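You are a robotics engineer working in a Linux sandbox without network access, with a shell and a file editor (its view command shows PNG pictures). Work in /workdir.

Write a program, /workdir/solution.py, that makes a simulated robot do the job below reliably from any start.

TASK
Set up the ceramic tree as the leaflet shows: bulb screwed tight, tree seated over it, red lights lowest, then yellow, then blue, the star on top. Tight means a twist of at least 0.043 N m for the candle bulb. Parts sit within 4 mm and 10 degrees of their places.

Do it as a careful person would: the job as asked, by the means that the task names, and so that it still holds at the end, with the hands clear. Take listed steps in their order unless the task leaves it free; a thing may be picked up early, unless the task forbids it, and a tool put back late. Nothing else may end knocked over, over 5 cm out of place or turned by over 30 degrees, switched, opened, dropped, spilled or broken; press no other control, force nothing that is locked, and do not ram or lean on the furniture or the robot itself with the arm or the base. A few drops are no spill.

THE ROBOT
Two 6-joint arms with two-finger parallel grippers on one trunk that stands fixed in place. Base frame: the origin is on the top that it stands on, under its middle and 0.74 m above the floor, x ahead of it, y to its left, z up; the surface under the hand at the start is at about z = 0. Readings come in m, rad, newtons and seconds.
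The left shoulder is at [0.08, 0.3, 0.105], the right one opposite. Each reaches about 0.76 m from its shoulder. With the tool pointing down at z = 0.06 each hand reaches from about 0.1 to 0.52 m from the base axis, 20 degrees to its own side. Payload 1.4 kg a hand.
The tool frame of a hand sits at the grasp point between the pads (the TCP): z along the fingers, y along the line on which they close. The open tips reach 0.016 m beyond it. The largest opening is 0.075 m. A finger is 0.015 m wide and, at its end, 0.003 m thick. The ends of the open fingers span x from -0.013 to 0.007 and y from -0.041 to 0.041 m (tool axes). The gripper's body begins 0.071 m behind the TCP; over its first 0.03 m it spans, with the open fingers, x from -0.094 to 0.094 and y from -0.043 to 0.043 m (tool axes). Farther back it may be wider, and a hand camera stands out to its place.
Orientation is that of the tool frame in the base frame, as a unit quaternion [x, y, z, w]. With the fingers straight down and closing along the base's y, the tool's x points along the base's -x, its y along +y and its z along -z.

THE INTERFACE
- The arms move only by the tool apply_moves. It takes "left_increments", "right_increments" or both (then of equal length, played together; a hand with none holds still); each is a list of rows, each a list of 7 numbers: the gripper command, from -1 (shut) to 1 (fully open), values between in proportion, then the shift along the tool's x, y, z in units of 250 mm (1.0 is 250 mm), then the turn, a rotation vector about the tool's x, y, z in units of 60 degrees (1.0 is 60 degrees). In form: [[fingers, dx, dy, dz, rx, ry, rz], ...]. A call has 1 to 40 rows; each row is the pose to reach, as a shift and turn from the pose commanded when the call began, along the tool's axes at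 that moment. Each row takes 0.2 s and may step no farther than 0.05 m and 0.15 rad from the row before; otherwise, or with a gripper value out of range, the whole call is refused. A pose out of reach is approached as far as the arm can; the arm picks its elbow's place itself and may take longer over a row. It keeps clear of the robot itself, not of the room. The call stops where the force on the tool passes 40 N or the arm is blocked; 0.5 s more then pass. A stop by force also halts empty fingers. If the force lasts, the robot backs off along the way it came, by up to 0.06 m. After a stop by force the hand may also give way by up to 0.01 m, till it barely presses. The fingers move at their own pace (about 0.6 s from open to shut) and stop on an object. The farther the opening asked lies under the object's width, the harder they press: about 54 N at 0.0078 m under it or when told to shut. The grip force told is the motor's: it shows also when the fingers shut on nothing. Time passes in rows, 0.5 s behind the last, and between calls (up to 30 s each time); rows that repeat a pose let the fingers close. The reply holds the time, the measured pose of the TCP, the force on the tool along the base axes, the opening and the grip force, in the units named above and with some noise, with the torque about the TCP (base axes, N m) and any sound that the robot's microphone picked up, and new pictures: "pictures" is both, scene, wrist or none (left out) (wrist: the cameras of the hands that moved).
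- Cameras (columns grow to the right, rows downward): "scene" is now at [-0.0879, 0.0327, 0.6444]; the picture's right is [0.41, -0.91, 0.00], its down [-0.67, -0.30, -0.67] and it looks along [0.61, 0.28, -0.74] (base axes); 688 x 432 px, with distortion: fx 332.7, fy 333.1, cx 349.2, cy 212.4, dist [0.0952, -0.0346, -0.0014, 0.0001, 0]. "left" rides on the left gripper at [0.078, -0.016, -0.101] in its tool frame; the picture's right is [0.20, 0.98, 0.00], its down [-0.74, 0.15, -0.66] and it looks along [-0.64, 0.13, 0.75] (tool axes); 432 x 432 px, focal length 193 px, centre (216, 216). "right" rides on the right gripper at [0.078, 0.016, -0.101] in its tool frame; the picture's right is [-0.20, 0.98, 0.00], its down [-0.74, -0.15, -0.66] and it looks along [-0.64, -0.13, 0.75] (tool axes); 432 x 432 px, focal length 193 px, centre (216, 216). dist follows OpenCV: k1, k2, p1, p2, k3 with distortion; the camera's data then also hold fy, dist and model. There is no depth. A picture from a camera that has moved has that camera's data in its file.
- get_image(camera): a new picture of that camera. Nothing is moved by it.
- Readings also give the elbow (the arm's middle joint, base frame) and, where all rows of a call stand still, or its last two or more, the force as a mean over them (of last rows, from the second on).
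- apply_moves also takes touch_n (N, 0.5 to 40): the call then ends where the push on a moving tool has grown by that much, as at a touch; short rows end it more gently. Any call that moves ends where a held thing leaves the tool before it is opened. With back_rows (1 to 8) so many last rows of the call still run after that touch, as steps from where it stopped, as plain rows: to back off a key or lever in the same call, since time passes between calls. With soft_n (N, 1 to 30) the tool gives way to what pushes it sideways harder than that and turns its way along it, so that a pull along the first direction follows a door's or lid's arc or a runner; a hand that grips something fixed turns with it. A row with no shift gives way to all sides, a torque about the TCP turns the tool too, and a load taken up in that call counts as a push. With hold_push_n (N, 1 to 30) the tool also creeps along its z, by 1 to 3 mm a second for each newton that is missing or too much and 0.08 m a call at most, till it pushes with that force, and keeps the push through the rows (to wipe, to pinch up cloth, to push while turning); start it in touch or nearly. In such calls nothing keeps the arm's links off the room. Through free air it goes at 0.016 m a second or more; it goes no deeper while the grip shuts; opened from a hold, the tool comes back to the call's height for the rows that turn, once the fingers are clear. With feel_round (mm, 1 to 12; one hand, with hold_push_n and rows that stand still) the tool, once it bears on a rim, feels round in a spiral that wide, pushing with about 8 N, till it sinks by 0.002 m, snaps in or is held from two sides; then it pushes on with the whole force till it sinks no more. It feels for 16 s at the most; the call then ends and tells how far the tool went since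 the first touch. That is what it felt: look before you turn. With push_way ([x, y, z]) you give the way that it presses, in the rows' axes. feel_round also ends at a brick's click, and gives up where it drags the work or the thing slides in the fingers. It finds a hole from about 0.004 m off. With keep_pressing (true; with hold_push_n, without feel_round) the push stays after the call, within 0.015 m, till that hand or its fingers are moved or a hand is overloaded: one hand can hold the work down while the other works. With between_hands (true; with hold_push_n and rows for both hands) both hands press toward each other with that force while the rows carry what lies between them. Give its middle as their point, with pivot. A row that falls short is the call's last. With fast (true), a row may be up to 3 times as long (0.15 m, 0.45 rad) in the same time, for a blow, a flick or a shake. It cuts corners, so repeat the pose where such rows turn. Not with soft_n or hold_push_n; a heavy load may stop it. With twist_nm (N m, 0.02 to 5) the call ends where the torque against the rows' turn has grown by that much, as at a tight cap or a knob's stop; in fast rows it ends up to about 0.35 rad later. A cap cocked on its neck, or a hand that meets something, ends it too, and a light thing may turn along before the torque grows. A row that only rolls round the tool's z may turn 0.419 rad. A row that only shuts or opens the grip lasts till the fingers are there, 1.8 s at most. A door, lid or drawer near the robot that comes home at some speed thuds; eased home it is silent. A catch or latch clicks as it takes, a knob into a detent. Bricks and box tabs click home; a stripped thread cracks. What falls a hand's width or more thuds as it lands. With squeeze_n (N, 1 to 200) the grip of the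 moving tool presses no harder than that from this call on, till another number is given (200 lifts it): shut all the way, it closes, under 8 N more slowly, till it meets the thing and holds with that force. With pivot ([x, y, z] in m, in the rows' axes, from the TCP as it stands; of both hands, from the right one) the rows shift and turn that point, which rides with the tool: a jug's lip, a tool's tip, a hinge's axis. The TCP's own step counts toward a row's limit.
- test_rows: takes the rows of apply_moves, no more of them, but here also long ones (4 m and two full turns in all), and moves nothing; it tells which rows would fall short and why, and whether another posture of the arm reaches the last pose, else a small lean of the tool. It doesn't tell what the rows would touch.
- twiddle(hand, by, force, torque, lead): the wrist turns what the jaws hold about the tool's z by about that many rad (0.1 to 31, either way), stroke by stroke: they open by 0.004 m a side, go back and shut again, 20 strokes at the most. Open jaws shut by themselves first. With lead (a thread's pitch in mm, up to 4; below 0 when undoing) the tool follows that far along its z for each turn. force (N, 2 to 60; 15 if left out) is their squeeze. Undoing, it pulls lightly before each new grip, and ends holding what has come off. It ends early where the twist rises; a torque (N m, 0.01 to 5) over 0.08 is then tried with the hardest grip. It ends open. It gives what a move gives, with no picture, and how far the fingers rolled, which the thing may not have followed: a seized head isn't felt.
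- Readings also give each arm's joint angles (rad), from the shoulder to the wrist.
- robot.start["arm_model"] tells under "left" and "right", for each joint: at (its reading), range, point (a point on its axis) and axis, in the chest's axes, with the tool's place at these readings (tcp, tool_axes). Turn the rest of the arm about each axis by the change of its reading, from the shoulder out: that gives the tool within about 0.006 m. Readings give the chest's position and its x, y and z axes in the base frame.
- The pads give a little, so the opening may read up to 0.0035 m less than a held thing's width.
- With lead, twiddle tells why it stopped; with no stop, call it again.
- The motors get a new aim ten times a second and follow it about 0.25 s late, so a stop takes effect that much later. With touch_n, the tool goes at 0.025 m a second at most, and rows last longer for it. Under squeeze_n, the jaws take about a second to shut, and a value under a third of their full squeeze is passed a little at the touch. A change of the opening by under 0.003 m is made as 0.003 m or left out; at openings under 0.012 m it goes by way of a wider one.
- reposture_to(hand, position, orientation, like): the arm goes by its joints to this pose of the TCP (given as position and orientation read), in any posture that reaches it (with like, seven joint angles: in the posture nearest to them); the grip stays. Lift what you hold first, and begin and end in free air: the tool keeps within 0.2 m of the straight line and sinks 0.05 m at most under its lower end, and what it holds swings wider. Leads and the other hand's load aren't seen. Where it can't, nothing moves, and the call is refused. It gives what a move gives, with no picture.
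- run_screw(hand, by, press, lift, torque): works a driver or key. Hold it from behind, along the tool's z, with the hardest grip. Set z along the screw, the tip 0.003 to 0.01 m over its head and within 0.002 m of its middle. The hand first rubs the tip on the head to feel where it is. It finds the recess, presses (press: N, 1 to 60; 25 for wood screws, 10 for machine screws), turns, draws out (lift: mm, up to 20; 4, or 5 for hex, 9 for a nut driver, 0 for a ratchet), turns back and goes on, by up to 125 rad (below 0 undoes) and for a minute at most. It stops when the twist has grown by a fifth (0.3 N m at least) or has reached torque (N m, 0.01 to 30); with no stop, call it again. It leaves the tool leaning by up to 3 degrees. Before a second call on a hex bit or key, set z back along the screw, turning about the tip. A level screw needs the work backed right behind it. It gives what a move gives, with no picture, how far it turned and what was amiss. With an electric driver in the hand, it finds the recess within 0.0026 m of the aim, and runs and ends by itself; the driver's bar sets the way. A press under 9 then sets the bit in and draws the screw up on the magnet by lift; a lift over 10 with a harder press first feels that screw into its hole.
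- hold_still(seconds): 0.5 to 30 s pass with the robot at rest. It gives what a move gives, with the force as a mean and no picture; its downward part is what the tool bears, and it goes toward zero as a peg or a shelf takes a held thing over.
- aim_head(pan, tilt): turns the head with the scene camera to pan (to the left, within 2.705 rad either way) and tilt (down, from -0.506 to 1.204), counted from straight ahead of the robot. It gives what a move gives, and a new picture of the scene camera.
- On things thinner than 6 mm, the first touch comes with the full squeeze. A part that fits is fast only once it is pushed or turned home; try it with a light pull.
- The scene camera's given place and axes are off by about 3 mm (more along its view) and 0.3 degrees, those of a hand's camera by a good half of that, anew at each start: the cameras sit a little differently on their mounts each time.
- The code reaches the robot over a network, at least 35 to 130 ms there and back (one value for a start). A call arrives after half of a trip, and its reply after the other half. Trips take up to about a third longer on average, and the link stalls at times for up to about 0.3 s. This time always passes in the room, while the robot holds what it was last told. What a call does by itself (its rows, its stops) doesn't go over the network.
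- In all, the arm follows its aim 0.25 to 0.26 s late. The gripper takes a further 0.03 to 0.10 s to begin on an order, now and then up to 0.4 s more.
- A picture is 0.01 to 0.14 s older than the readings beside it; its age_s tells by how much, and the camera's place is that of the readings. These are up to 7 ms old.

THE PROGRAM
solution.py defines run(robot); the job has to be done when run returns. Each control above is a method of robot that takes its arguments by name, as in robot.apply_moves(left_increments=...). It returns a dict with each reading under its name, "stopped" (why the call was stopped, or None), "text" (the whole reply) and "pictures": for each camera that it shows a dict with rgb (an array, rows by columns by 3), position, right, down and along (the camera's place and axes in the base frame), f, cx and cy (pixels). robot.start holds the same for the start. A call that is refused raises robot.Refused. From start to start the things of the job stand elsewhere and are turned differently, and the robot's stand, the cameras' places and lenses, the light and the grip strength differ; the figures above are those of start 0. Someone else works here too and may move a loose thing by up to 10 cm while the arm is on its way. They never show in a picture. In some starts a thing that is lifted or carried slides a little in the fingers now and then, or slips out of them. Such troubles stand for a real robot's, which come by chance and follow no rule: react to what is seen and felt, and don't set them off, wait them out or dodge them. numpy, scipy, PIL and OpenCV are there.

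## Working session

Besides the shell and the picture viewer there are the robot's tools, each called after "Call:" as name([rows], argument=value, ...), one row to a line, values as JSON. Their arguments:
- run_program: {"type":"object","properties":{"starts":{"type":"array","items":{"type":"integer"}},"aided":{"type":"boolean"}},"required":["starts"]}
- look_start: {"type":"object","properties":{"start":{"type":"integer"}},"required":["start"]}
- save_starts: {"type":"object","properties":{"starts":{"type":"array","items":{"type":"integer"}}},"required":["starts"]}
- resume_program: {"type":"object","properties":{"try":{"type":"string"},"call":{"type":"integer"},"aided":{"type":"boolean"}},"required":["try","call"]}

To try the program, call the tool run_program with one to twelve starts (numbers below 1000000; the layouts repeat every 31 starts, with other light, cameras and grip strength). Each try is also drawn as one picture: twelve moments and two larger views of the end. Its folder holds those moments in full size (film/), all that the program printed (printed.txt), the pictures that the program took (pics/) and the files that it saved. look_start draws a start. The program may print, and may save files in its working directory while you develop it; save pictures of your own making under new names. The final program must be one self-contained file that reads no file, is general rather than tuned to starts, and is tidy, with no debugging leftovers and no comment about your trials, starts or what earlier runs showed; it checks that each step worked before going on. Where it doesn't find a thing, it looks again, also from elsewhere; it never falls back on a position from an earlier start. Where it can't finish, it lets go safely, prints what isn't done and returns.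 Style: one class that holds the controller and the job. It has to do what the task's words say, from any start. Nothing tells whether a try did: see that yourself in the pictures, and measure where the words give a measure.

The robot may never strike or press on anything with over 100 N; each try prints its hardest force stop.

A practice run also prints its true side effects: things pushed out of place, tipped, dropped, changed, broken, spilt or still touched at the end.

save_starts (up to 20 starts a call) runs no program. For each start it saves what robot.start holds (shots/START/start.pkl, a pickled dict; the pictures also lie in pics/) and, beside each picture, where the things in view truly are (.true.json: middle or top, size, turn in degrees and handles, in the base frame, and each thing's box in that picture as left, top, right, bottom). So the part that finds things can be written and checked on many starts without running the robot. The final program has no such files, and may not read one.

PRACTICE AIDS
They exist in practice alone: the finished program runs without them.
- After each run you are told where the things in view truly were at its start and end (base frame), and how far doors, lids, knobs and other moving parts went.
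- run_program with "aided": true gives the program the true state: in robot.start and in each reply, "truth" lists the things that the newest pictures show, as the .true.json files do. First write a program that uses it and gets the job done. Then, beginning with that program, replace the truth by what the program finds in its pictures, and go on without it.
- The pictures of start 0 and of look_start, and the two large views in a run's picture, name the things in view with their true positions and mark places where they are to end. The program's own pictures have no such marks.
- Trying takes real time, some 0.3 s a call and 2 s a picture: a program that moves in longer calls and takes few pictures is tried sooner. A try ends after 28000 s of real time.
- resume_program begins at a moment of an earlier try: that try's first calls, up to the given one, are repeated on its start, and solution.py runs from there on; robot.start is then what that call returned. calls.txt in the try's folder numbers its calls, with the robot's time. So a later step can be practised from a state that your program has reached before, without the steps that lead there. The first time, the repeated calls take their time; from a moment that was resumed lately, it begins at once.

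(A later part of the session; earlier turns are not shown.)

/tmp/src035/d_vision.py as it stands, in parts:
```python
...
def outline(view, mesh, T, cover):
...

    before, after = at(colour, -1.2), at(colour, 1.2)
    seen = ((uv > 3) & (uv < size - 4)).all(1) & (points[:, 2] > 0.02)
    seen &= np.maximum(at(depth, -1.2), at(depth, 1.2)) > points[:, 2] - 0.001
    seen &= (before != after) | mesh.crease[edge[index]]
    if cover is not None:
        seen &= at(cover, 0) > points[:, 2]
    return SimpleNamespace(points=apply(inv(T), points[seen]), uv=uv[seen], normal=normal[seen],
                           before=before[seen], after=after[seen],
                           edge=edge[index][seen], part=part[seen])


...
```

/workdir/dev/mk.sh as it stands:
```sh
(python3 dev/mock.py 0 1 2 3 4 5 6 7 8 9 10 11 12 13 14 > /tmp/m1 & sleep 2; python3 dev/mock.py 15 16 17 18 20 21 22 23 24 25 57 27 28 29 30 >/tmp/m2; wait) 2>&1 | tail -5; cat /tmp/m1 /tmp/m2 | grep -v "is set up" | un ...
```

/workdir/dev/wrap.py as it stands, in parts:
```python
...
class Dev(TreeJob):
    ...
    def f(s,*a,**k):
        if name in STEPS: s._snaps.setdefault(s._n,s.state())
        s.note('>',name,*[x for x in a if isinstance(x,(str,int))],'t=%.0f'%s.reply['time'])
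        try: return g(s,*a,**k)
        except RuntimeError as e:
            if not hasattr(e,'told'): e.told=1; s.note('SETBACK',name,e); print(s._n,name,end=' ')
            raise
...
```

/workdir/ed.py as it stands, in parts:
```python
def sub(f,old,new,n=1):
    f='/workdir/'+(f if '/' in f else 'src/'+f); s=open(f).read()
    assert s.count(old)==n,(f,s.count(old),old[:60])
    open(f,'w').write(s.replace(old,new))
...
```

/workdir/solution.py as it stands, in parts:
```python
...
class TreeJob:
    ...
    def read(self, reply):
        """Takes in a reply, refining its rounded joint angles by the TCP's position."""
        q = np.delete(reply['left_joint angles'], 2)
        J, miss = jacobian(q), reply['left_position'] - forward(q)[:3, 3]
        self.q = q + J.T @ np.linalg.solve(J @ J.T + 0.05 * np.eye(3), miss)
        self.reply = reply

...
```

```bash
cd /workdir; cat > /tmp/e3.py <<'E'
from ed import *
sub('d_vision.py','''                           before=before[seen], after=after[seen],
                           edge=edge[index][seen], part=part[seen])''','''                           before=before[seen], after=after[seen])''')
E
grep -n "\.edge\b\|\.part\b" src/*.py; PYTHONPATH=/workdir python3 /tmp/e3.py; ./build.py final; python3 - <<'E'
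import ast,re,collections
src=open('/workdir/solution.py').read(); t=ast.parse(src)
loads=collections.Counter()
for n in ast.walk(t):
    if isinstance(n,ast.Name) and isinstance(n.ctx,ast.Load): loads[n.id]+=1
    if isinstance(n,ast.Attribute) and isinstance(n.ctx,ast.Load): loads[n.attr]+=1
for n in ast.walk(t):
    if isinstance(n,(ast.FunctionDef,ast.ClassDef)) and not loads[n.name]: print('unused def',n.name)
    if isinstance(n,ast.Attribute) and isinstance(n.ctx,ast.Store) and not loads[n.attr]: print('unused attr',n.attr)
    if isinstance(n,ast.FunctionDef):
        l={m.id for m in ast.walk(n) if isinstance(m,ast.Name) and isinstance(m.ctx,ast.Load)}
        s={m.id for m in ast.walk(n) if isinstance(m,ast.Name) and isinstance(m.ctx,ast.Store)}|{a.arg for a in n.args.args}
        if s-l-{'_','self'}: print('unused local',n.name,s-l-{'_','self'})
for n in t.body:
    if isinstance(n,ast.Assign):
        for m in ast.walk(n.targets[0]):
            if isinstance(m,ast.Name) and not loads[m.id]: print('unused const',m.id)
print(len(src.splitlines()),max(map(len,src.splitlines())),re.findall(r'open\(|pickle|truth|print\(',src))
E
grep -n "#" solution.py | grep -v -- "-----" | cut -c1-120; bash dev/mk.sh | cut -c1-130
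```

```text
unused local search {'score'}
unused def run
unused def __init__
unused const OTHER
1857 100 ['print(', 'print(', 'print(']
288:# Rim radius and height, top radius and height, depth and rise of the notches between the lobes,
289:# height and lean of the snow patches.
296:# Distance from the axis, height of a seated light's tip, and angle of the first of the four cups.
418:# What the hand keeps clear of: upright pillars, each as x, y, top and radius.
428:# The motor that stands out from the wrist, as a ball on the fifth link.
744:# How much of its outline has to show for a thing to count as seen, and as seen beyond doubt.
749:# The chain of frames from the table to the hand's camera, and how far each may be off.
770:# Twice the twist that is asked for, on top of what the joints' friction shows in the reading.
775:# How the tree is gripped by a cup: so many mm above and short of it, at this roll and these
776:# pitches. The roll keeps the hand's camera off the table.
0 foot(az0,p48,e1.22) r0.575>0.489 cup(az11,p19,e0.91) r0.747>0.667 screw58:119 screw58:119 tree(az0,p19,e1.03) [ 0.43 -0.01] 390 
1 foot(az0,p47,e1.24) r0.572>0.468 cup(az-22,p19,e0.81) r0.740>0.680 screw58:119 screw58:119 tree(az0,p20,e0.90) [0.48 0.09] 374 2
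2 foot(az0,p48,e1.09) r0.590>0.469 cup(az12,p13,e0.81) r0.764>0.664 screw58:119 screw58:119 tree(az0,p19,e1.05) [0.51 0.16] 392 22
3 foot(az0,p48,e1.28) r0.567>0.479 cup(az-22,p20,e0.72) r0.745>0.665 screw58:119 screw58:119 tree(az0,p19,e1.04) [0.53 0.21] 390 2
4 foot(az0,p48,e1.16) r0.582>0.470 cup(az-11,p19,e0.87) r0.754>0.674 screw58:119 screw58:119 tree(az0,p19,e0.96) [0.51 0.18] 390 2
5 foot(az0,p48,e1.35) r0.556>0.476 cup(az12,p13,e0.92) r0.756>0.676 screw58:119 screw58:119 tree(az0,p19,e0.94) [0.5 0.11] 388 219
6 foot(az0,p48,e1.07) r0.592>0.472 cup(az-22,p19,e0.82) r0.741>0.661 screw58:119 screw58:119 tree(az0,p19,e1.08) [0.49 0.11] 390 2
7 foot(az0,p48,e1.06) r0.593>0.471 cup(az0,p20,e0.79) r0.765>0.665 screw58:119 screw58:119 tree(az0,p19,e1.05) [ 0.39 -0.03] 407 2
8 foot(az0,p48,e1.08) r0.591>0.472 cup(az0,p19,e0.80) r0.763>0.663 screw58:119 screw58:119 tree(az0,p19,e1.06) [0.51 0.17] 378 216
9 foot(az0,p47,e1.28) r0.566>0.470 cup(az0,p13,e0.80) r0.781>0.661 screw58:119 screw58:119 tree(az0,p19,e1.08) [0.52 0.19] 376 214
10 foot(az0,p48,e1.01) r0.598>0.469 cup(az-11,p13,e0.92) r0.763>0.663 screw58:119 screw58:119 tree(az0,p20,e1.06) [0.51 0.18] 377 
11 foot(az0,p48,e1.29) r0.565>0.470 cup(az0,p19,e1.14) r0.732>0.672 screw58:119 screw58:119 tree(az0,p19,e0.98) [0.51 0.17] 375 21
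12 foot(az0,p48,e1.10) r0.589>0.469 cup(az0,p14,e0.82) r0.780>0.672 screw58:119 screw58:119 tree(az0,p19,e0.98) [0.5 0.13] 375 213
13 foot(az0,p48,e1.19) r0.578>0.472 cup(az-11,p7,e0.85) r0.785>0.750 cup(az-12,p19,e0.85) r0.750>0.670 screw58:119 screw58:119 tre
14 foot(az0,p47,e1.29) r0.565>0.469 cup(az-1,p13,e0.87) r0.772>0.672 screw58:119 screw58:119 tree(az0,p19,e0.97) [0.5 0.14] 375 21
15 foot(az0,p48,e1.04) r0.595>0.470 cup(az-22,p19,e0.86) r0.739>0.679 screw58:119 screw58:119 tree(az0,p19,e0.90) [0.51 0.16] 376 
16 foot(az0,p48,e1.28) r0.567>0.470 cup(az-22,p20,e1.02) r0.722>0.662 screw58:119 screw58:119 tree(az0,p20,e1.07) [0.5 0.13] 374 2
17 foot(az0,p48,e1.02) r0.597>0.470 cup(az0,p20,e0.91) r0.756>0.676 screw58:119 screw58:119 tree(az0,p19,e0.94) [0.49 0.11] 374 21
18 foot(az0,p48,e1.21) r0.575>0.470 cup(az-22,p19,e1.07) r0.716>0.676 screw58:119 screw58:119 tree(az0,p19,e0.93) [0.42 0. ] 389 2
20 foot(az0,p48,e1.05) r0.594>0.489 cup(az-1,p19,e1.19) r0.722>0.662 screw58:119 screw58:119 tree(az0,p19,e1.07) [0.54 0.2 ] 407 2
21 foot(az0,p48,e1.15) r0.583>0.472 cup(az-10,p7,e0.86) r0.786>0.666 screw58:119 screw58:119 tree(az0,p19,e1.04) [ 0.38 -0.05] 393
22 foot(az0,p47,e1.24) r0.571>0.472 cup(az-1,p2,e0.82) r0.802>0.677 screw58:119 screw58:119 tree(az0,p19,e0.93) [0.5 0.14] 377 215
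23 foot(az0,p48,e1.18) r0.579>0.470 cup(az-1,p20,e0.95) r0.747>0.667 screw58:119 screw58:119 tree(az0,p19,e1.03) [0.52 0.19] 390 2
24 foot(az0,p48,e1.08) r0.591>0.469 cup(az0,p13,e0.95) r0.769>0.669 screw58:119 screw58:119 tree(az0,p19,e1.01) [0.51 0.17] 408 23
25 foot(az0,p48,e1.09) r0.590>0.470 cup(az-11,p13,e0.80) r0.774>0.666 screw58:119 screw58:119 tree(az0,p19,e1.03) [0.49 0.12] 376 
57 foot(az0,p48,e1.15) r0.583>0.472 cup(az-12,p13,e0.84) r0.765>0.665 screw58:119 screw58:119 tree(az0,p19,e1.04) [0.5 0.12] 375 2
27 foot(az0,p48,e1.03) r0.596>0.468 cup(az-12,p20,e0.94) r0.738>0.678 screw58:119 screw58:119 tree(az0,p20,e0.91) [0.5 0.13] 405 2
28 foot(az0,p48,e1.10) r0.589>0.470 cup(az0,p19,e1.14) r0.732>0.678 screw58:119 screw58:119 tree(az0,p19,e0.92) [0.5 0.14] 374 212
29 foot(az0,p48,e1.17) r0.580>0.471 cup(az-21,p20,e1.02) r0.725>0.665 screw58:119 screw58:119 tree(az0,p19,e1.04) [0.51 0.17] 390 
30 foot(az0,p48,e1.20) r0.577>0.467 cup(az11,p20,e0.90) r0.751>0.671 screw58:119 screw58:119 tree(az0,p19,e0.99) [0.48 0.1 ] 375 2
```

```bash
cd /workdir; cmp solution.py my/final.py && md5sum solution.py; tail -5 solution.py
```

```text
cb31a458da133d5552a138c5e52eb28a  solution.py

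def run(robot):
    job = TreeJob(robot)
    job.find_camera()
    job.work()
```

Call:
run_program(starts=[312,313,314,315,316,317,318,319,320,321,322,323])

```text
start 312: the program ran to its end; ended at 1473 s after 796 calls; force stops 0; side effects: none; picture: runs/041_start312/film.png
truly, at the start (base frame, m): tree foot middle [0.567, -0.002, 0.027], turned 178.0 degrees; glazed tree middle [0.791, 0.077, 0.094], turned 162.0 degrees; peg light middle [0.402, 0.094, 0.022], turned -158.0 degrees; peg light middle [0.379, 0.042, 0.022], turned -158.0 degrees; peg light middle [0.357, -0.01, 0.022], turned -158.0 degrees; peg light middle [0.29, 0.049, 0.022], turned -158.0 degrees; peg light middle [0.431, 0.019, 0.022], turned -158.0 degrees; peg light middle [0.364, 0.079, 0.022], turned -158.0 degrees; peg light middle [0.342, 0.027, 0.022], turned -158.0 degrees; peg light middle [0.32, -0.025, 0.022], turned -158.0 degrees; peg light middle [0.416, 0.056, 0.022], turned -158.0 degrees; peg light middle [0.394, 0.004, 0.022], turned -158.0 degrees; peg light middle [0.327, 0.064, 0.022], turned -158.0 degrees; peg light middle [0.305, 0.012, 0.022], turned -158.0 degrees; tree star middle [0.276, -0.037, 0.035], turned -158.0 degrees; candle bulb middle [0.252, 0.023, 0.029], turned -158.0 degrees
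truly, at the end (base frame, m): tree foot middle [0.508, 0.178, 0.027], turned -93.0 degrees; glazed tree middle [0.508, 0.178, 0.122], turned -95.0 degrees; peg light middle [0.451, 0.13, 0.056], turned -79.0 degrees; peg light middle [0.46, 0.235, 0.056], turned -159.0 degrees; peg light middle [0.556, 0.12, 0.056], turned 5.0 degrees; peg light middle [0.514, 0.238, 0.101], turned 148.0 degrees; peg light middle [0.448, 0.183, 0.101], turned 151.0 degrees; peg light middle [0.504, 0.118, 0.101], turned -61.0 degrees; peg light middle [0.48, 0.212, 0.144], turned -161.0 degrees; peg light middle [0.537, 0.143, 0.144], turned -79.0 degrees; peg light middle [0.474, 0.148, 0.144], turned -83.0 degrees; tree star middle [0.508, 0.177, 0.234], turned 175.0 degrees; tree leaflet middle [0.536, -0.203, 0.133], turned -177.0 degrees; peg light board middle [0.336, 0.026, 0.008], turned -158.0 degrees
The tree is set up.

start 313: the program ran to its end; ended at 1370 s after 758 calls; force stops 0; side effects: none; picture: runs/041_start313/film.png
truly, at the start (base frame, m): tree foot middle [0.569, 0.051, 0.027], turned -172.0 degrees; glazed tree middle [0.778, 0.101, 0.094], turned 172.0 degrees; peg light middle [0.435, 0.135, 0.022], turned -168.0 degrees; peg light middle [0.404, 0.088, 0.022], turned -168.0 degrees; peg light middle [0.373, 0.04, 0.022], turned -168.0 degrees; peg light middle [0.318, 0.111, 0.022], turned -168.0 degrees; peg light middle [0.452, 0.057, 0.022], turned -168.0 degrees; peg light middle [0.396, 0.127, 0.022], turned -168.0 degrees; peg light middle [0.365, 0.08, 0.022], turned -168.0 degrees; peg light middle [0.334, 0.032, 0.022], turned -168.0 degrees; peg light middle [0.443, 0.096, 0.022], turned -168.0 degrees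; peg light middle [0.413, 0.049, 0.022], turned -168.0 degrees; peg light middle [0.357, 0.119, 0.022], turned -168.0 degrees; peg light middle [0.326, 0.071, 0.022], turned -168.0 degrees; tree star middle [0.289, 0.028, 0.035], turned -168.0 degrees; candle bulb middle [0.276, 0.092, 0.029], turned -168.0 degrees
truly, at the end (base frame, m): tree foot middle [0.537, 0.19, 0.027], turned -47.0 degrees; glazed tree middle [0.537, 0.19, 0.122], turned -45.0 degrees; peg light middle [0.537, 0.265, 0.056], turned 124.0 degrees; peg light middle [0.537, 0.115, 0.056], turned -23.0 degrees; peg light middle [0.462, 0.19, 0.056], turned -115.0 degrees; peg light middle [0.495, 0.147, 0.101], turned -171.0 degrees; peg light middle [0.494, 0.232, 0.101], turned -111.0 degrees; peg light middle [0.492, 0.19, 0.144], turned -129.0 degrees; peg light middle [0.537, 0.235, 0.144], turned -144.0 degrees; peg light middle [0.537, 0.145, 0.144], turned -40.0 degrees; tree star middle [0.537, 0.19, 0.234], turned 136.0 degrees; peg light board middle [0.359, 0.08, 0.008], turned -169.0 degrees; tree leaflet middle [0.616, -0.28, 0.133], turned 161.0 degrees
The tree is set up.

start 314: the program ran to its end; ended at 1520 s after 844 calls; force stops 0; side effects: none; picture: runs/041_start314/film.png
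truly, at the start (base frame, m): tree foot middle [0.584, 0.047, 0.027], turned 170.0 degrees; glazed tree middle [0.769, 0.043, 0.094], turned -169.0 degrees; peg light middle [0.403, 0.131, 0.022], turned -163.0 degrees; peg light middle [0.377, 0.081, 0.022], turned -163.0 degrees; peg light middle [0.35, 0.031, 0.022], turned -163.0 degrees; peg light middle [0.288, 0.095, 0.022], turned -163.0 degrees; peg light middle [0.427, 0.054, 0.022], turned -163.0 degrees; peg light middle [0.365, 0.119, 0.022], turned -163.0 degrees; peg light middle [0.338, 0.069, 0.022], turned -163.0 degrees; peg light middle [0.312, 0.019, 0.022], turned -163.0 degrees; peg light middle [0.415, 0.093, 0.022], turned -163.0 degrees; peg light middle [0.388, 0.042, 0.022], turned -163.0 degrees; peg light middle [0.326, 0.107, 0.022], turned -163.0 degrees; peg light middle [0.3, 0.057, 0.022], turned -163.0 degrees; tree star middle [0.268, 0.01, 0.035], turned -163.0 degrees; candle bulb middle [0.248, 0.072, 0.029], turned -163.0 degrees
truly, at the end (base frame, m): tree foot middle [0.523, 0.195, 0.027], turned -54.0 degrees; glazed tree middle [0.523, 0.195, 0.122], turned -52.0 degrees; peg light middle [0.514, 0.121, 0.056], turned -32.0 degrees; peg light middle [0.533, 0.27, 0.056], turned 159.0 degrees; peg light middle [0.448, 0.205, 0.056], turned -117.0 degrees; peg light middle [0.486, 0.243, 0.101], turned 175.0 degrees; peg light middle [0.475, 0.158, 0.101], turned -169.0 degrees; peg light middle [0.56, 0.148, 0.101], turned -77.0 degrees; peg light middle [0.568, 0.189, 0.144], turned -41.0 degrees; peg light middle [0.478, 0.201, 0.144], turned -125.0 degrees; peg light middle [0.529, 0.24, 0.144], turned -135.0 degrees; peg light middle [0.517, 0.151, 0.144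], turned -41.0 degrees; tree star middle [0.523, 0.195, 0.234], turned 128.0 degrees; peg light board middle [0.333, 0.07, 0.008], turned -162.0 degrees; tree leaflet middle [0.685, -0.256, 0.133], turned 166.0 degrees
The tree is set up.

start 315: the program ran to its end; ended at 1539 s after 841 calls; force stops 0; side effects: none; picture: runs/041_start315/film.png
truly, at the start (base frame, m): tree foot middle [0.57, 0.079, 0.027], turned -167.0 degrees; glazed tree middle [0.768, 0.034, 0.094], turned 156.0 degrees; peg light middle [0.414, 0.016, 0.022], turned -176.0 degrees; peg light middle [0.377, -0.027, 0.022], turned -176.0 degrees; peg light middle [0.34, -0.07, 0.022], turned -176.0 degrees; peg light middle [0.294, 0.007, 0.022], turned -176.0 degrees; peg light middle [0.42, -0.064, 0.022], turned -176.0 degrees; peg light middle [0.374, 0.013, 0.022], turned -176.0 degrees; peg light middle [0.337, -0.03, 0.022], turned -176.0 degrees; peg light middle [0.3, -0.073, 0.022], turned -176.0 degrees; peg light middle [0.417, -0.024, 0.022], turned -176.0 degrees; peg light middle [0.38, -0.067, 0.022], turned -176.0 degrees; peg light middle [0.334, 0.01, 0.022], turned -176.0 degrees; peg light middle [0.297, -0.033, 0.022], turned -176.0 degrees; tree star middle [0.255, -0.071, 0.035], turned -176.0 degrees; candle bulb middle [0.25, -0.007, 0.029], turned -176.0 degrees
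truly, at the end (base frame, m): tree foot middle [0.496, 0.118, 0.027], turned -171.0 degrees; glazed tree middle [0.496, 0.118, 0.122], turned -169.0 degrees; peg light middle [0.454, 0.055, 0.056], turned -85.0 degrees; peg light middle [0.434, 0.16, 0.056], turned -157.0 degrees; peg light middle [0.538, 0.18, 0.056], turned 166.0 degrees; peg light middle [0.437, 0.106, 0.101], turned -109.0 degrees; peg light middle [0.485, 0.177, 0.101], turned -136.0 degrees; peg light middle [0.508, 0.059, 0.101], turned 31.0 degrees; peg light middle [0.522, 0.155, 0.144], turned -167.0 degrees; peg light middle [0.471, 0.08, 0.144], turned -69.0 degrees; peg light middle [0.458, 0.143, 0.144], turned -86.0 degrees; peg light middle [0.534, 0.093, 0.144], turned -49.0 degrees; tree star middle [0.496, 0.118, 0.234], turned -169.0 degrees; tree leaflet middle [0.533, -0.244, 0.133], turned 173.0 degrees; peg light board middle [0.33, -0.03, 0.008], turned -175.0 degrees
Setback: the tree has moved.
The tree is set up.

start 316: the program ran to its end; ended at 1348 s after 732 calls; force stops 0; side effects: none; picture: runs/041_start316/film.png
truly, at the start (base frame, m): tree foot middle [0.58, 0.016, 0.027], turned -165.0 degrees; glazed tree middle [0.76, 0.058, 0.094], turned 173.0 degrees; peg light middle [0.425, -0.011, 0.022], turned 141.0 degrees; peg light middle [0.369, -0.017, 0.022], turned 141.0 degrees; peg light middle [0.313, -0.023, 0.022], turned 141.0 degrees; peg light middle [0.332, 0.065, 0.022], turned 141.0 degrees; peg light middle [0.375, -0.073, 0.022], turned 141.0 degrees; peg light middle [0.394, 0.014, 0.022], turned 141.0 degrees; peg light middle [0.338, 0.009, 0.022], turned 141.0 degrees; peg light middle [0.282, 0.003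, 0.022], turned 141.0 degrees; peg light middle [0.4, -0.042, 0.022], turned 141.0 degrees; peg light middle [0.344, -0.048, 0.022], turned 141.0 degrees; peg light middle [0.363, 0.04, 0.022], turned 141.0 degrees; peg light middle [0.307, 0.034, 0.022], turned 141.0 degrees; tree star middle [0.25, 0.035, 0.035], turned 141.0 degrees; candle bulb middle [0.291, 0.085, 0.029], turned 141.0 degrees
truly, at the end (base frame, m): tree foot middle [0.497, 0.101, 0.027], turned 162.0 degrees; glazed tree middle [0.497, 0.101, 0.122], turned 164.0 degrees; peg light middle [0.533, 0.035, 0.056], turned -47.0 degrees; peg light middle [0.431, 0.064, 0.056], turned -141.0 degrees; peg light middle [0.461, 0.167, 0.056], turned 125.0 degrees; peg light middle [0.439, 0.118, 0.101], turned 159.0 degrees; peg light middle [0.48, 0.043, 0.101], turned -112.0 degrees; peg light middle [0.513, 0.158, 0.101], turned 152.0 degrees; peg light middle [0.518, 0.061, 0.144], turned -150.0 degrees; peg light middle [0.475, 0.14, 0.144], turned 140.0 degrees; peg light middle [0.536, 0.123, 0.144], turned 112.0 degrees; peg light middle [0.457, 0.079, 0.144], turned -145.0 degrees; tree star middle [0.496, 0.101, 0.234], turned 164.0 degrees; tree leaflet middle [0.619, -0.283, 0.133], turned 169.0 degrees; peg light board middle [0.332, 0.012, 0.008], turned 141.0 degrees
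The tree is set up.

start 317: the program ran to its end; ended at 1406 s after 772 calls; force stops 0; side effects: none; picture: runs/041_start317/film.png
truly, at the start (base frame, m): tree foot middle [0.565, -0.011, 0.027], turned -167.0 degrees; glazed tree middle [0.753, -0.024, 0.094], turned -158.0 degrees; peg light middle [0.435, 0.166, 0.022], turned 180.0 degrees; peg light middle [0.395, 0.126, 0.022], turned 180.0 degrees; peg light middle [0.355, 0.086, 0.022], turned 180.0 degrees; peg light middle [0.315, 0.166, 0.022], turned 180.0 degrees; peg light middle [0.435, 0.086, 0.022], turned 180.0 degrees; peg light middle [0.395, 0.166, 0.022], turned 180.0 degrees; peg light middle [0.355, 0.126, 0.022], turned 180.0 degrees; peg light middle [0.315, 0.086, 0.022], turned 180.0 degrees; peg light middle [0.435, 0.126, 0.022], turned 180.0 degrees; peg light middle [0.395, 0.086, 0.022], turned 180.0 degrees; peg light middle [0.355, 0.166, 0.022], turned 180.0 degrees; peg light middle [0.315, 0.126, 0.022], turned 180.0 degrees; tree star middle [0.27, 0.091, 0.035], turned 180.0 degrees; candle bulb middle [0.27, 0.156, 0.029], turned 180.0 degrees
truly, at the end (base frame, m): tree foot middle [0.407, -0.026, 0.027], turned 127.0 degrees; glazed tree middle [0.407, -0.026, 0.122], turned 129.0 degrees; peg light middle [0.332, -0.018, 0.056], turned -167.0 degrees; peg light middle [0.399, -0.101, 0.056], turned -62.0 degrees; peg light middle [0.414, 0.049, 0.056], turned 99.0 degrees; peg light middle [0.36, -0.064, 0.101], turned -105.0 degrees; peg light middle [0.445, -0.072, 0.101], turned -107.0 degrees; peg light middle [0.453, 0.012, 0.101], turned 150.0 degrees; peg light middle [0.369, 0.021, 0.101], turned -149.0 degrees;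 peg light middle [0.411, 0.019, 0.144], turned 111.0 degrees; peg light middle [0.402, -0.07, 0.144], turned -149.0 degrees; peg light middle [0.452, -0.03, 0.144], turned 109.0 degrees; peg light middle [0.362, -0.021, 0.144], turned -152.0 degrees; tree star middle [0.407, -0.026, 0.234], turned 129.0 degrees; tree leaflet middle [0.585, -0.282, 0.133], turned -176.0 degrees; peg light board middle [0.347, 0.127, 0.008], turned 180.0 degrees
The tree is set up.

start 318: the program ran to its end; ended at 1347 s after 730 calls; force stops 0; side effects: none; picture: runs/041_start318/film.png
truly, at the start (base frame, m): tree foot middle [0.563, -0.011, 0.027], turned -172.0 degrees; glazed tree middle [0.762, 0.0, 0.094], turned -173.0 degrees; peg light middle [0.419, 0.097, 0.022], turned -180.0 degrees; peg light middle [0.379, 0.056, 0.022], turned -180.0 degrees; peg light middle [0.339, 0.016, 0.022], turned -180.0 degrees; peg light middle [0.299, 0.096, 0.022], turned -180.0 degrees; peg light middle [0.419, 0.017, 0.022], turned -180.0 degrees; peg light middle [0.379, 0.096, 0.022], turned -180.0 degrees; peg light middle [0.339, 0.056, 0.022], turned -180.0 degrees; peg light middle [0.299, 0.016, 0.022], turned -180.0 degrees; peg light middle [0.419, 0.057, 0.022], turned -180.0 degrees; peg light middle [0.379, 0.016, 0.022], turned -180.0 degrees; peg light middle [0.339, 0.096, 0.022], turned -180.0 degrees; peg light middle [0.299, 0.056, 0.022], turned -180.0 degrees; tree star middle [0.254, 0.021, 0.035], turned -180.0 degrees; candle bulb middle [0.254, 0.086, 0.029], turned -180.0 degrees
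truly, at the end (base frame, m): tree foot middle [0.518, 0.174, 0.027], turned -157.0 degrees; glazed tree middle [0.518, 0.174, 0.122], turned -155.0 degrees; peg light middle [0.447, 0.199, 0.056], turned -169.0 degrees; peg light middle [0.543, 0.245, 0.056], turned 168.0 degrees; peg light middle [0.494, 0.103, 0.056], turned -74.0 degrees; peg light middle [0.544, 0.12, 0.101], turned -30.0 degrees; peg light middle [0.464, 0.148, 0.101], turned -110.0 degrees; peg light middle [0.493, 0.228, 0.101], turned -166.0 degrees; peg light middle [0.476, 0.189, 0.144], turned -72.0 degrees; peg light middle [0.561, 0.159, 0.144], turned -62.0 degrees; peg light middle [0.533, 0.216, 0.144], turned -169.0 degrees; peg light middle [0.503, 0.131, 0.144], turned -61.0 degrees; tree star middle [0.518, 0.174, 0.234], turned -154.0 degrees; tree leaflet middle [0.516, -0.256, 0.133], turned 174.0 degrees; peg light board middle [0.332, 0.058, 0.008], turned -180.0 degrees
The tree is set up.

start 319: the program ran to its end; ended at 1437 s after 818 calls; force stops 0; side effects: none; picture: runs/041_start319/film.png
truly, at the start (base frame, m): tree foot middle [0.576, 0.068, 0.027], turned 177.0 degrees; glazed tree middle [0.777, -0.009, 0.094], turned -171.0 degrees; peg light middle [0.402, 0.115, 0.022], turned -164.0 degrees; peg light middle [0.375, 0.066, 0.022], turned -164.0 degrees; peg light middle [0.347, 0.016, 0.022], turned -164.0 degrees; peg light middle [0.287, 0.082, 0.022], turned -164.0 degrees; peg light middle [0.424, 0.038, 0.022], turned -164.0 degrees; peg light middle [0.363, 0.104, 0.022], turned -164.0 degrees; peg light middle [0.336, 0.055, 0.022], turned -164.0 degrees; peg light middle [0.309, 0.005, 0.022], turned -164.0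 degrees; peg light middle [0.413, 0.077, 0.022], turned -164.0 degrees; peg light middle [0.386, 0.027, 0.022], turned -164.0 degrees; peg light middle [0.325, 0.093, 0.022], turned -164.0 degrees; peg light middle [0.298, 0.043, 0.022], turned -164.0 degrees; tree star middle [0.264, -0.003, 0.035], turned -164.0 degrees; candle bulb middle [0.246, 0.06, 0.029], turned -164.0 degrees
truly, at the end (base frame, m): tree foot middle [0.505, 0.154, 0.027], turned -49.0 degrees; glazed tree middle [0.505, 0.154, 0.122], turned -47.0 degrees; peg light middle [0.43, 0.156, 0.056], turned -118.0 degrees; peg light middle [0.503, 0.079, 0.056], turned -28.0 degrees; peg light middle [0.507, 0.229, 0.056], turned 160.0 degrees; peg light middle [0.464, 0.197, 0.101], turned -177.0 degrees; peg light middle [0.462, 0.113, 0.101], turned -166.0 degrees; peg light middle [0.46, 0.155, 0.144], turned -118.0 degrees; peg light middle [0.506, 0.199, 0.144], turned -134.0 degrees; peg light middle [0.504, 0.109, 0.144], turned -23.0 degrees; tree star middle [0.505, 0.154, 0.234], turned 133.0 degrees; tree leaflet middle [0.452, -0.17, 0.133], turned -176.0 degrees; peg light board middle [0.33, 0.055, 0.008], turned -164.0 degrees
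The tree is set up.

start 320: the program ran to its end; ended at 1436 s after 794 calls; force stops 0; side effects: none; picture: runs/041_start320/film.png
truly, at the start (base frame, m): tree foot middle [0.584, 0.011, 0.027], turned -172.0 degrees; glazed tree middle [0.761, -0.002, 0.094], turned 176.0 degrees; peg light middle [0.409, 0.121, 0.022], turned -176.0 degrees; peg light middle [0.372, 0.079, 0.022], turned -176.0 degrees; peg light middle [0.335, 0.036, 0.022], turned -176.0 degrees; peg light middle [0.289, 0.113, 0.022], turned -176.0 degrees; peg light middle [0.414, 0.041, 0.022], turned -176.0 degrees; peg light middle [0.369, 0.118, 0.022], turned -176.0 degrees; peg light middle [0.332, 0.076, 0.022], turned -176.0 degrees; peg light middle [0.295, 0.033, 0.022], turned -176.0 degrees; peg light middle [0.412, 0.081, 0.022], turned -176.0 degrees; peg light middle [0.375, 0.039, 0.022], turned -176.0 degrees; peg light middle [0.329, 0.116, 0.022], turned -176.0 degrees; peg light middle [0.292, 0.073, 0.022], turned -176.0 degrees; tree star middle [0.249, 0.035, 0.035], turned -176.0 degrees; candle bulb middle [0.245, 0.1, 0.029], turned -176.0 degrees
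truly, at the end (base frame, m): tree foot middle [0.504, 0.196, 0.027], turned -105.0 degrees; glazed tree middle [0.504, 0.196, 0.122], turned -106.0 degrees; peg light middle [0.438, 0.16, 0.056], turned -109.0 degrees; peg light middle [0.468, 0.262, 0.056], turned 168.0 degrees; peg light middle [0.54, 0.13, 0.056], turned -22.0 degrees; peg light middle [0.521, 0.254, 0.102], turned 113.0 degrees; peg light middle [0.487, 0.139, 0.101], turned -142.0 degrees; peg light middle [0.446, 0.213, 0.101], turned -96.0 degrees; peg light middle [0.525, 0.157, 0.144], turned -105.0 degrees; peg light middle [0.465, 0.174, 0.144], turned -108.0 degrees; peg light middle [0.482, 0.236, 0.144], turned 162.0 degrees; tree star middle [0.504, 0.196, 0.234], turned 163.0 degrees; tree leaflet middle [0.596, -0.305, 0.133], turned -171.0 degrees; peg light board middle [0.326, 0.077, 0.008], turned -176.0 degrees
Setback: the foot is not seen where it should be.
The tree is set up.

start 321: the simulator could not run this start; take another

start 322: the program ran to its end; ended at 1324 s after 729 calls; force stops 0; side effects: none; picture: runs/041_start322/film.png
truly, at the start (base frame, m): tree foot middle [0.576, 0.016, 0.027], turned -170.0 degrees; glazed tree middle [0.778, -0.005, 0.094], turned -160.0 degrees; peg light middle [0.44, -0.007, 0.022], turned 141.0 degrees; peg light middle [0.384, -0.013, 0.022], turned 141.0 degrees; peg light middle [0.327, -0.019, 0.022], turned 141.0 degrees; peg light middle [0.347, 0.069, 0.022], turned 141.0 degrees; peg light middle [0.39, -0.069, 0.022], turned 141.0 degrees; peg light middle [0.409, 0.018, 0.022], turned 141.0 degrees; peg light middle [0.353, 0.012, 0.022], turned 141.0 degrees; peg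 light middle [0.296, 0.006, 0.022], turned 141.0 degrees; peg light middle [0.415, -0.038, 0.022], turned 141.0 degrees; peg light middle [0.359, -0.044, 0.022], turned 141.0 degrees; peg light middle [0.378, 0.043, 0.022], turned 141.0 degrees; peg light middle [0.322, 0.037, 0.022], turned 141.0 degrees; tree star middle [0.265, 0.039, 0.035], turned 141.0 degrees; candle bulb middle [0.305, 0.089, 0.029], turned 141.0 degrees
truly, at the end (base frame, m): tree foot middle [0.484, 0.106, 0.027], turned 160.0 degrees; glazed tree middle [0.484, 0.106, 0.122], turned 162.0 degrees; peg light middle [0.519, 0.039, 0.056], turned -55.0 degrees; peg light middle [0.417, 0.071, 0.056], turned -141.0 degrees; peg light middle [0.449, 0.172, 0.056], turned 121.0 degrees; peg light middle [0.466, 0.048, 0.101], turned -121.0 degrees; peg light middle [0.502, 0.162, 0.101], turned 159.0 degrees; peg light middle [0.426, 0.124, 0.101], turned 171.0 degrees; peg light middle [0.524, 0.126, 0.144], turned 114.0 degrees; peg light middle [0.444, 0.085, 0.144], turned -146.0 degrees; peg light middle [0.463, 0.145, 0.144], turned 124.0 degrees; peg light middle [0.504, 0.066, 0.144], turned -140.0 degrees; tree star middle [0.484, 0.105, 0.234], turned 163.0 degrees; tree leaflet middle [0.607, -0.246, 0.133], turned -174.0 degrees; peg light board middle [0.347, 0.016, 0.008], turned 141.0 degrees
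The tree is set up.

start 323: the program ran to its end; ended at 1563 s after 842 calls; force stops 0; side effects: none; picture: runs/041_start323/film.png
truly, at the start (base frame, m): tree foot middle [0.57, 0.029, 0.027], turned -167.0 degrees; glazed tree middle [0.776, -0.023, 0.094], turned -178.0 degrees; peg light middle [0.379, 0.097, 0.022], turned -160.0 degrees; peg light middle [0.355, 0.046, 0.022], turned -160.0 degrees; peg light middle [0.331, -0.005, 0.022], turned -160.0 degrees; peg light middle [0.266, 0.056, 0.022], turned -160.0 degrees; peg light middle [0.407, 0.022, 0.022], turned -160.0 degrees; peg light middle [0.342, 0.083, 0.022], turned -160.0 degrees; peg light middle [0.318, 0.032, 0.022], turned -160.0 degrees; peg light middle [0.294, -0.019, 0.022], turned -160.0 degrees; peg light middle [0.393, 0.06, 0.022], turned -160.0 degrees; peg light middle [0.369, 0.008, 0.022], turned -160.0 degrees; peg light middle [0.304, 0.07, 0.022], turned -160.0 degrees; peg light middle [0.28, 0.018, 0.022], turned -160.0 degrees; tree star middle [0.25, -0.03, 0.035], turned -160.0 degrees; candle bulb middle [0.228, 0.031, 0.029], turned -160.0 degrees
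truly, at the end (base frame, m): tree foot middle [0.497, 0.141, 0.027], turned -155.0 degrees; glazed tree middle [0.497, 0.141, 0.122], turned -153.0 degrees; peg light middle [0.474, 0.069, 0.056], turned -66.0 degrees; peg light middle [0.425, 0.164, 0.056], turned -127.0 degrees; peg light middle [0.52, 0.212, 0.056], turned -163.0 degrees; peg light middle [0.524, 0.087, 0.101], turned -10.0 degrees; peg light middle [0.47, 0.195, 0.101], turned -105.0 degrees; peg light middle [0.443, 0.114, 0.101], turned -37.0 degrees; peg light middle [0.454, 0.155, 0.144], turned -58.0 degrees; peg light middle [0.483, 0.098, 0.144], turned -38.0 degrees; peg light middle [0.511, 0.184, 0.144], turned -140.0 degrees; peg light middle [0.54, 0.127, 0.144], turned -21.0 degrees; tree star middle [0.497, 0.141, 0.234], turned 117.0 degrees; tree leaflet middle [0.534, -0.164, 0.133], turned -146.0 degrees; peg light board middle [0.311, 0.031, 0.008], turned -160.0 degrees
The tree is set up.
```

```bash
cd /workdir; ls runs/041_start312/pics | tail -4; cat > dev/ends.py <<'E'
import sys,glob,cv2,numpy as np,re
tiles=[]
for d in sorted(glob.glob('/workdir/runs/%s_*'%sys.argv[1])):
    fs=sorted(glob.glob(d+'/pics/*scene.png')+glob.glob(d+'/pics/*scene.jpg'),key=lambda f:int(re.findall(r'(\d+)_scene',f)[0]))
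    if not fs: continue
    im=cv2.imread(fs[-1]); f=im.astype(np.float32)+8
    g=((f[...,1]>f[...,2]*1.08)&(f[...,1]>f[...,0]*1.08)&(f[...,1]<130)).astype(np.float32); g[:,:220]=0; g[:,470:]=0; g[:90]=0
    y,x=np.unravel_index(cv2.GaussianBlur(g,None,18).argmax(),g.shape)
    t=cv2.resize(im[y-68:y+62,x-50:x+50],None,fx=3,fy=3,interpolation=cv2.INTER_CUBIC)
    t=np.clip(t*(190/np.percentile(t,97)),0,255).astype(np.uint8)
    cv2.putText(t,d.split('start')[-1],(4,20),0,0.7,(0,255,255),2); tiles.append(t)
while len(tiles)%6: tiles.append(0*tiles[0])
cv2.imwrite('/workdir/my/ends_%s.jpg'%sys.argv[1],np.vstack([np.hstack(tiles[i:i+6]) for i in range(0,len(tiles),6)]))
E
python3 dev/ends.py 041
```

```text
856_scene.json
856_scene.png
857_left.json
857_left.png
```

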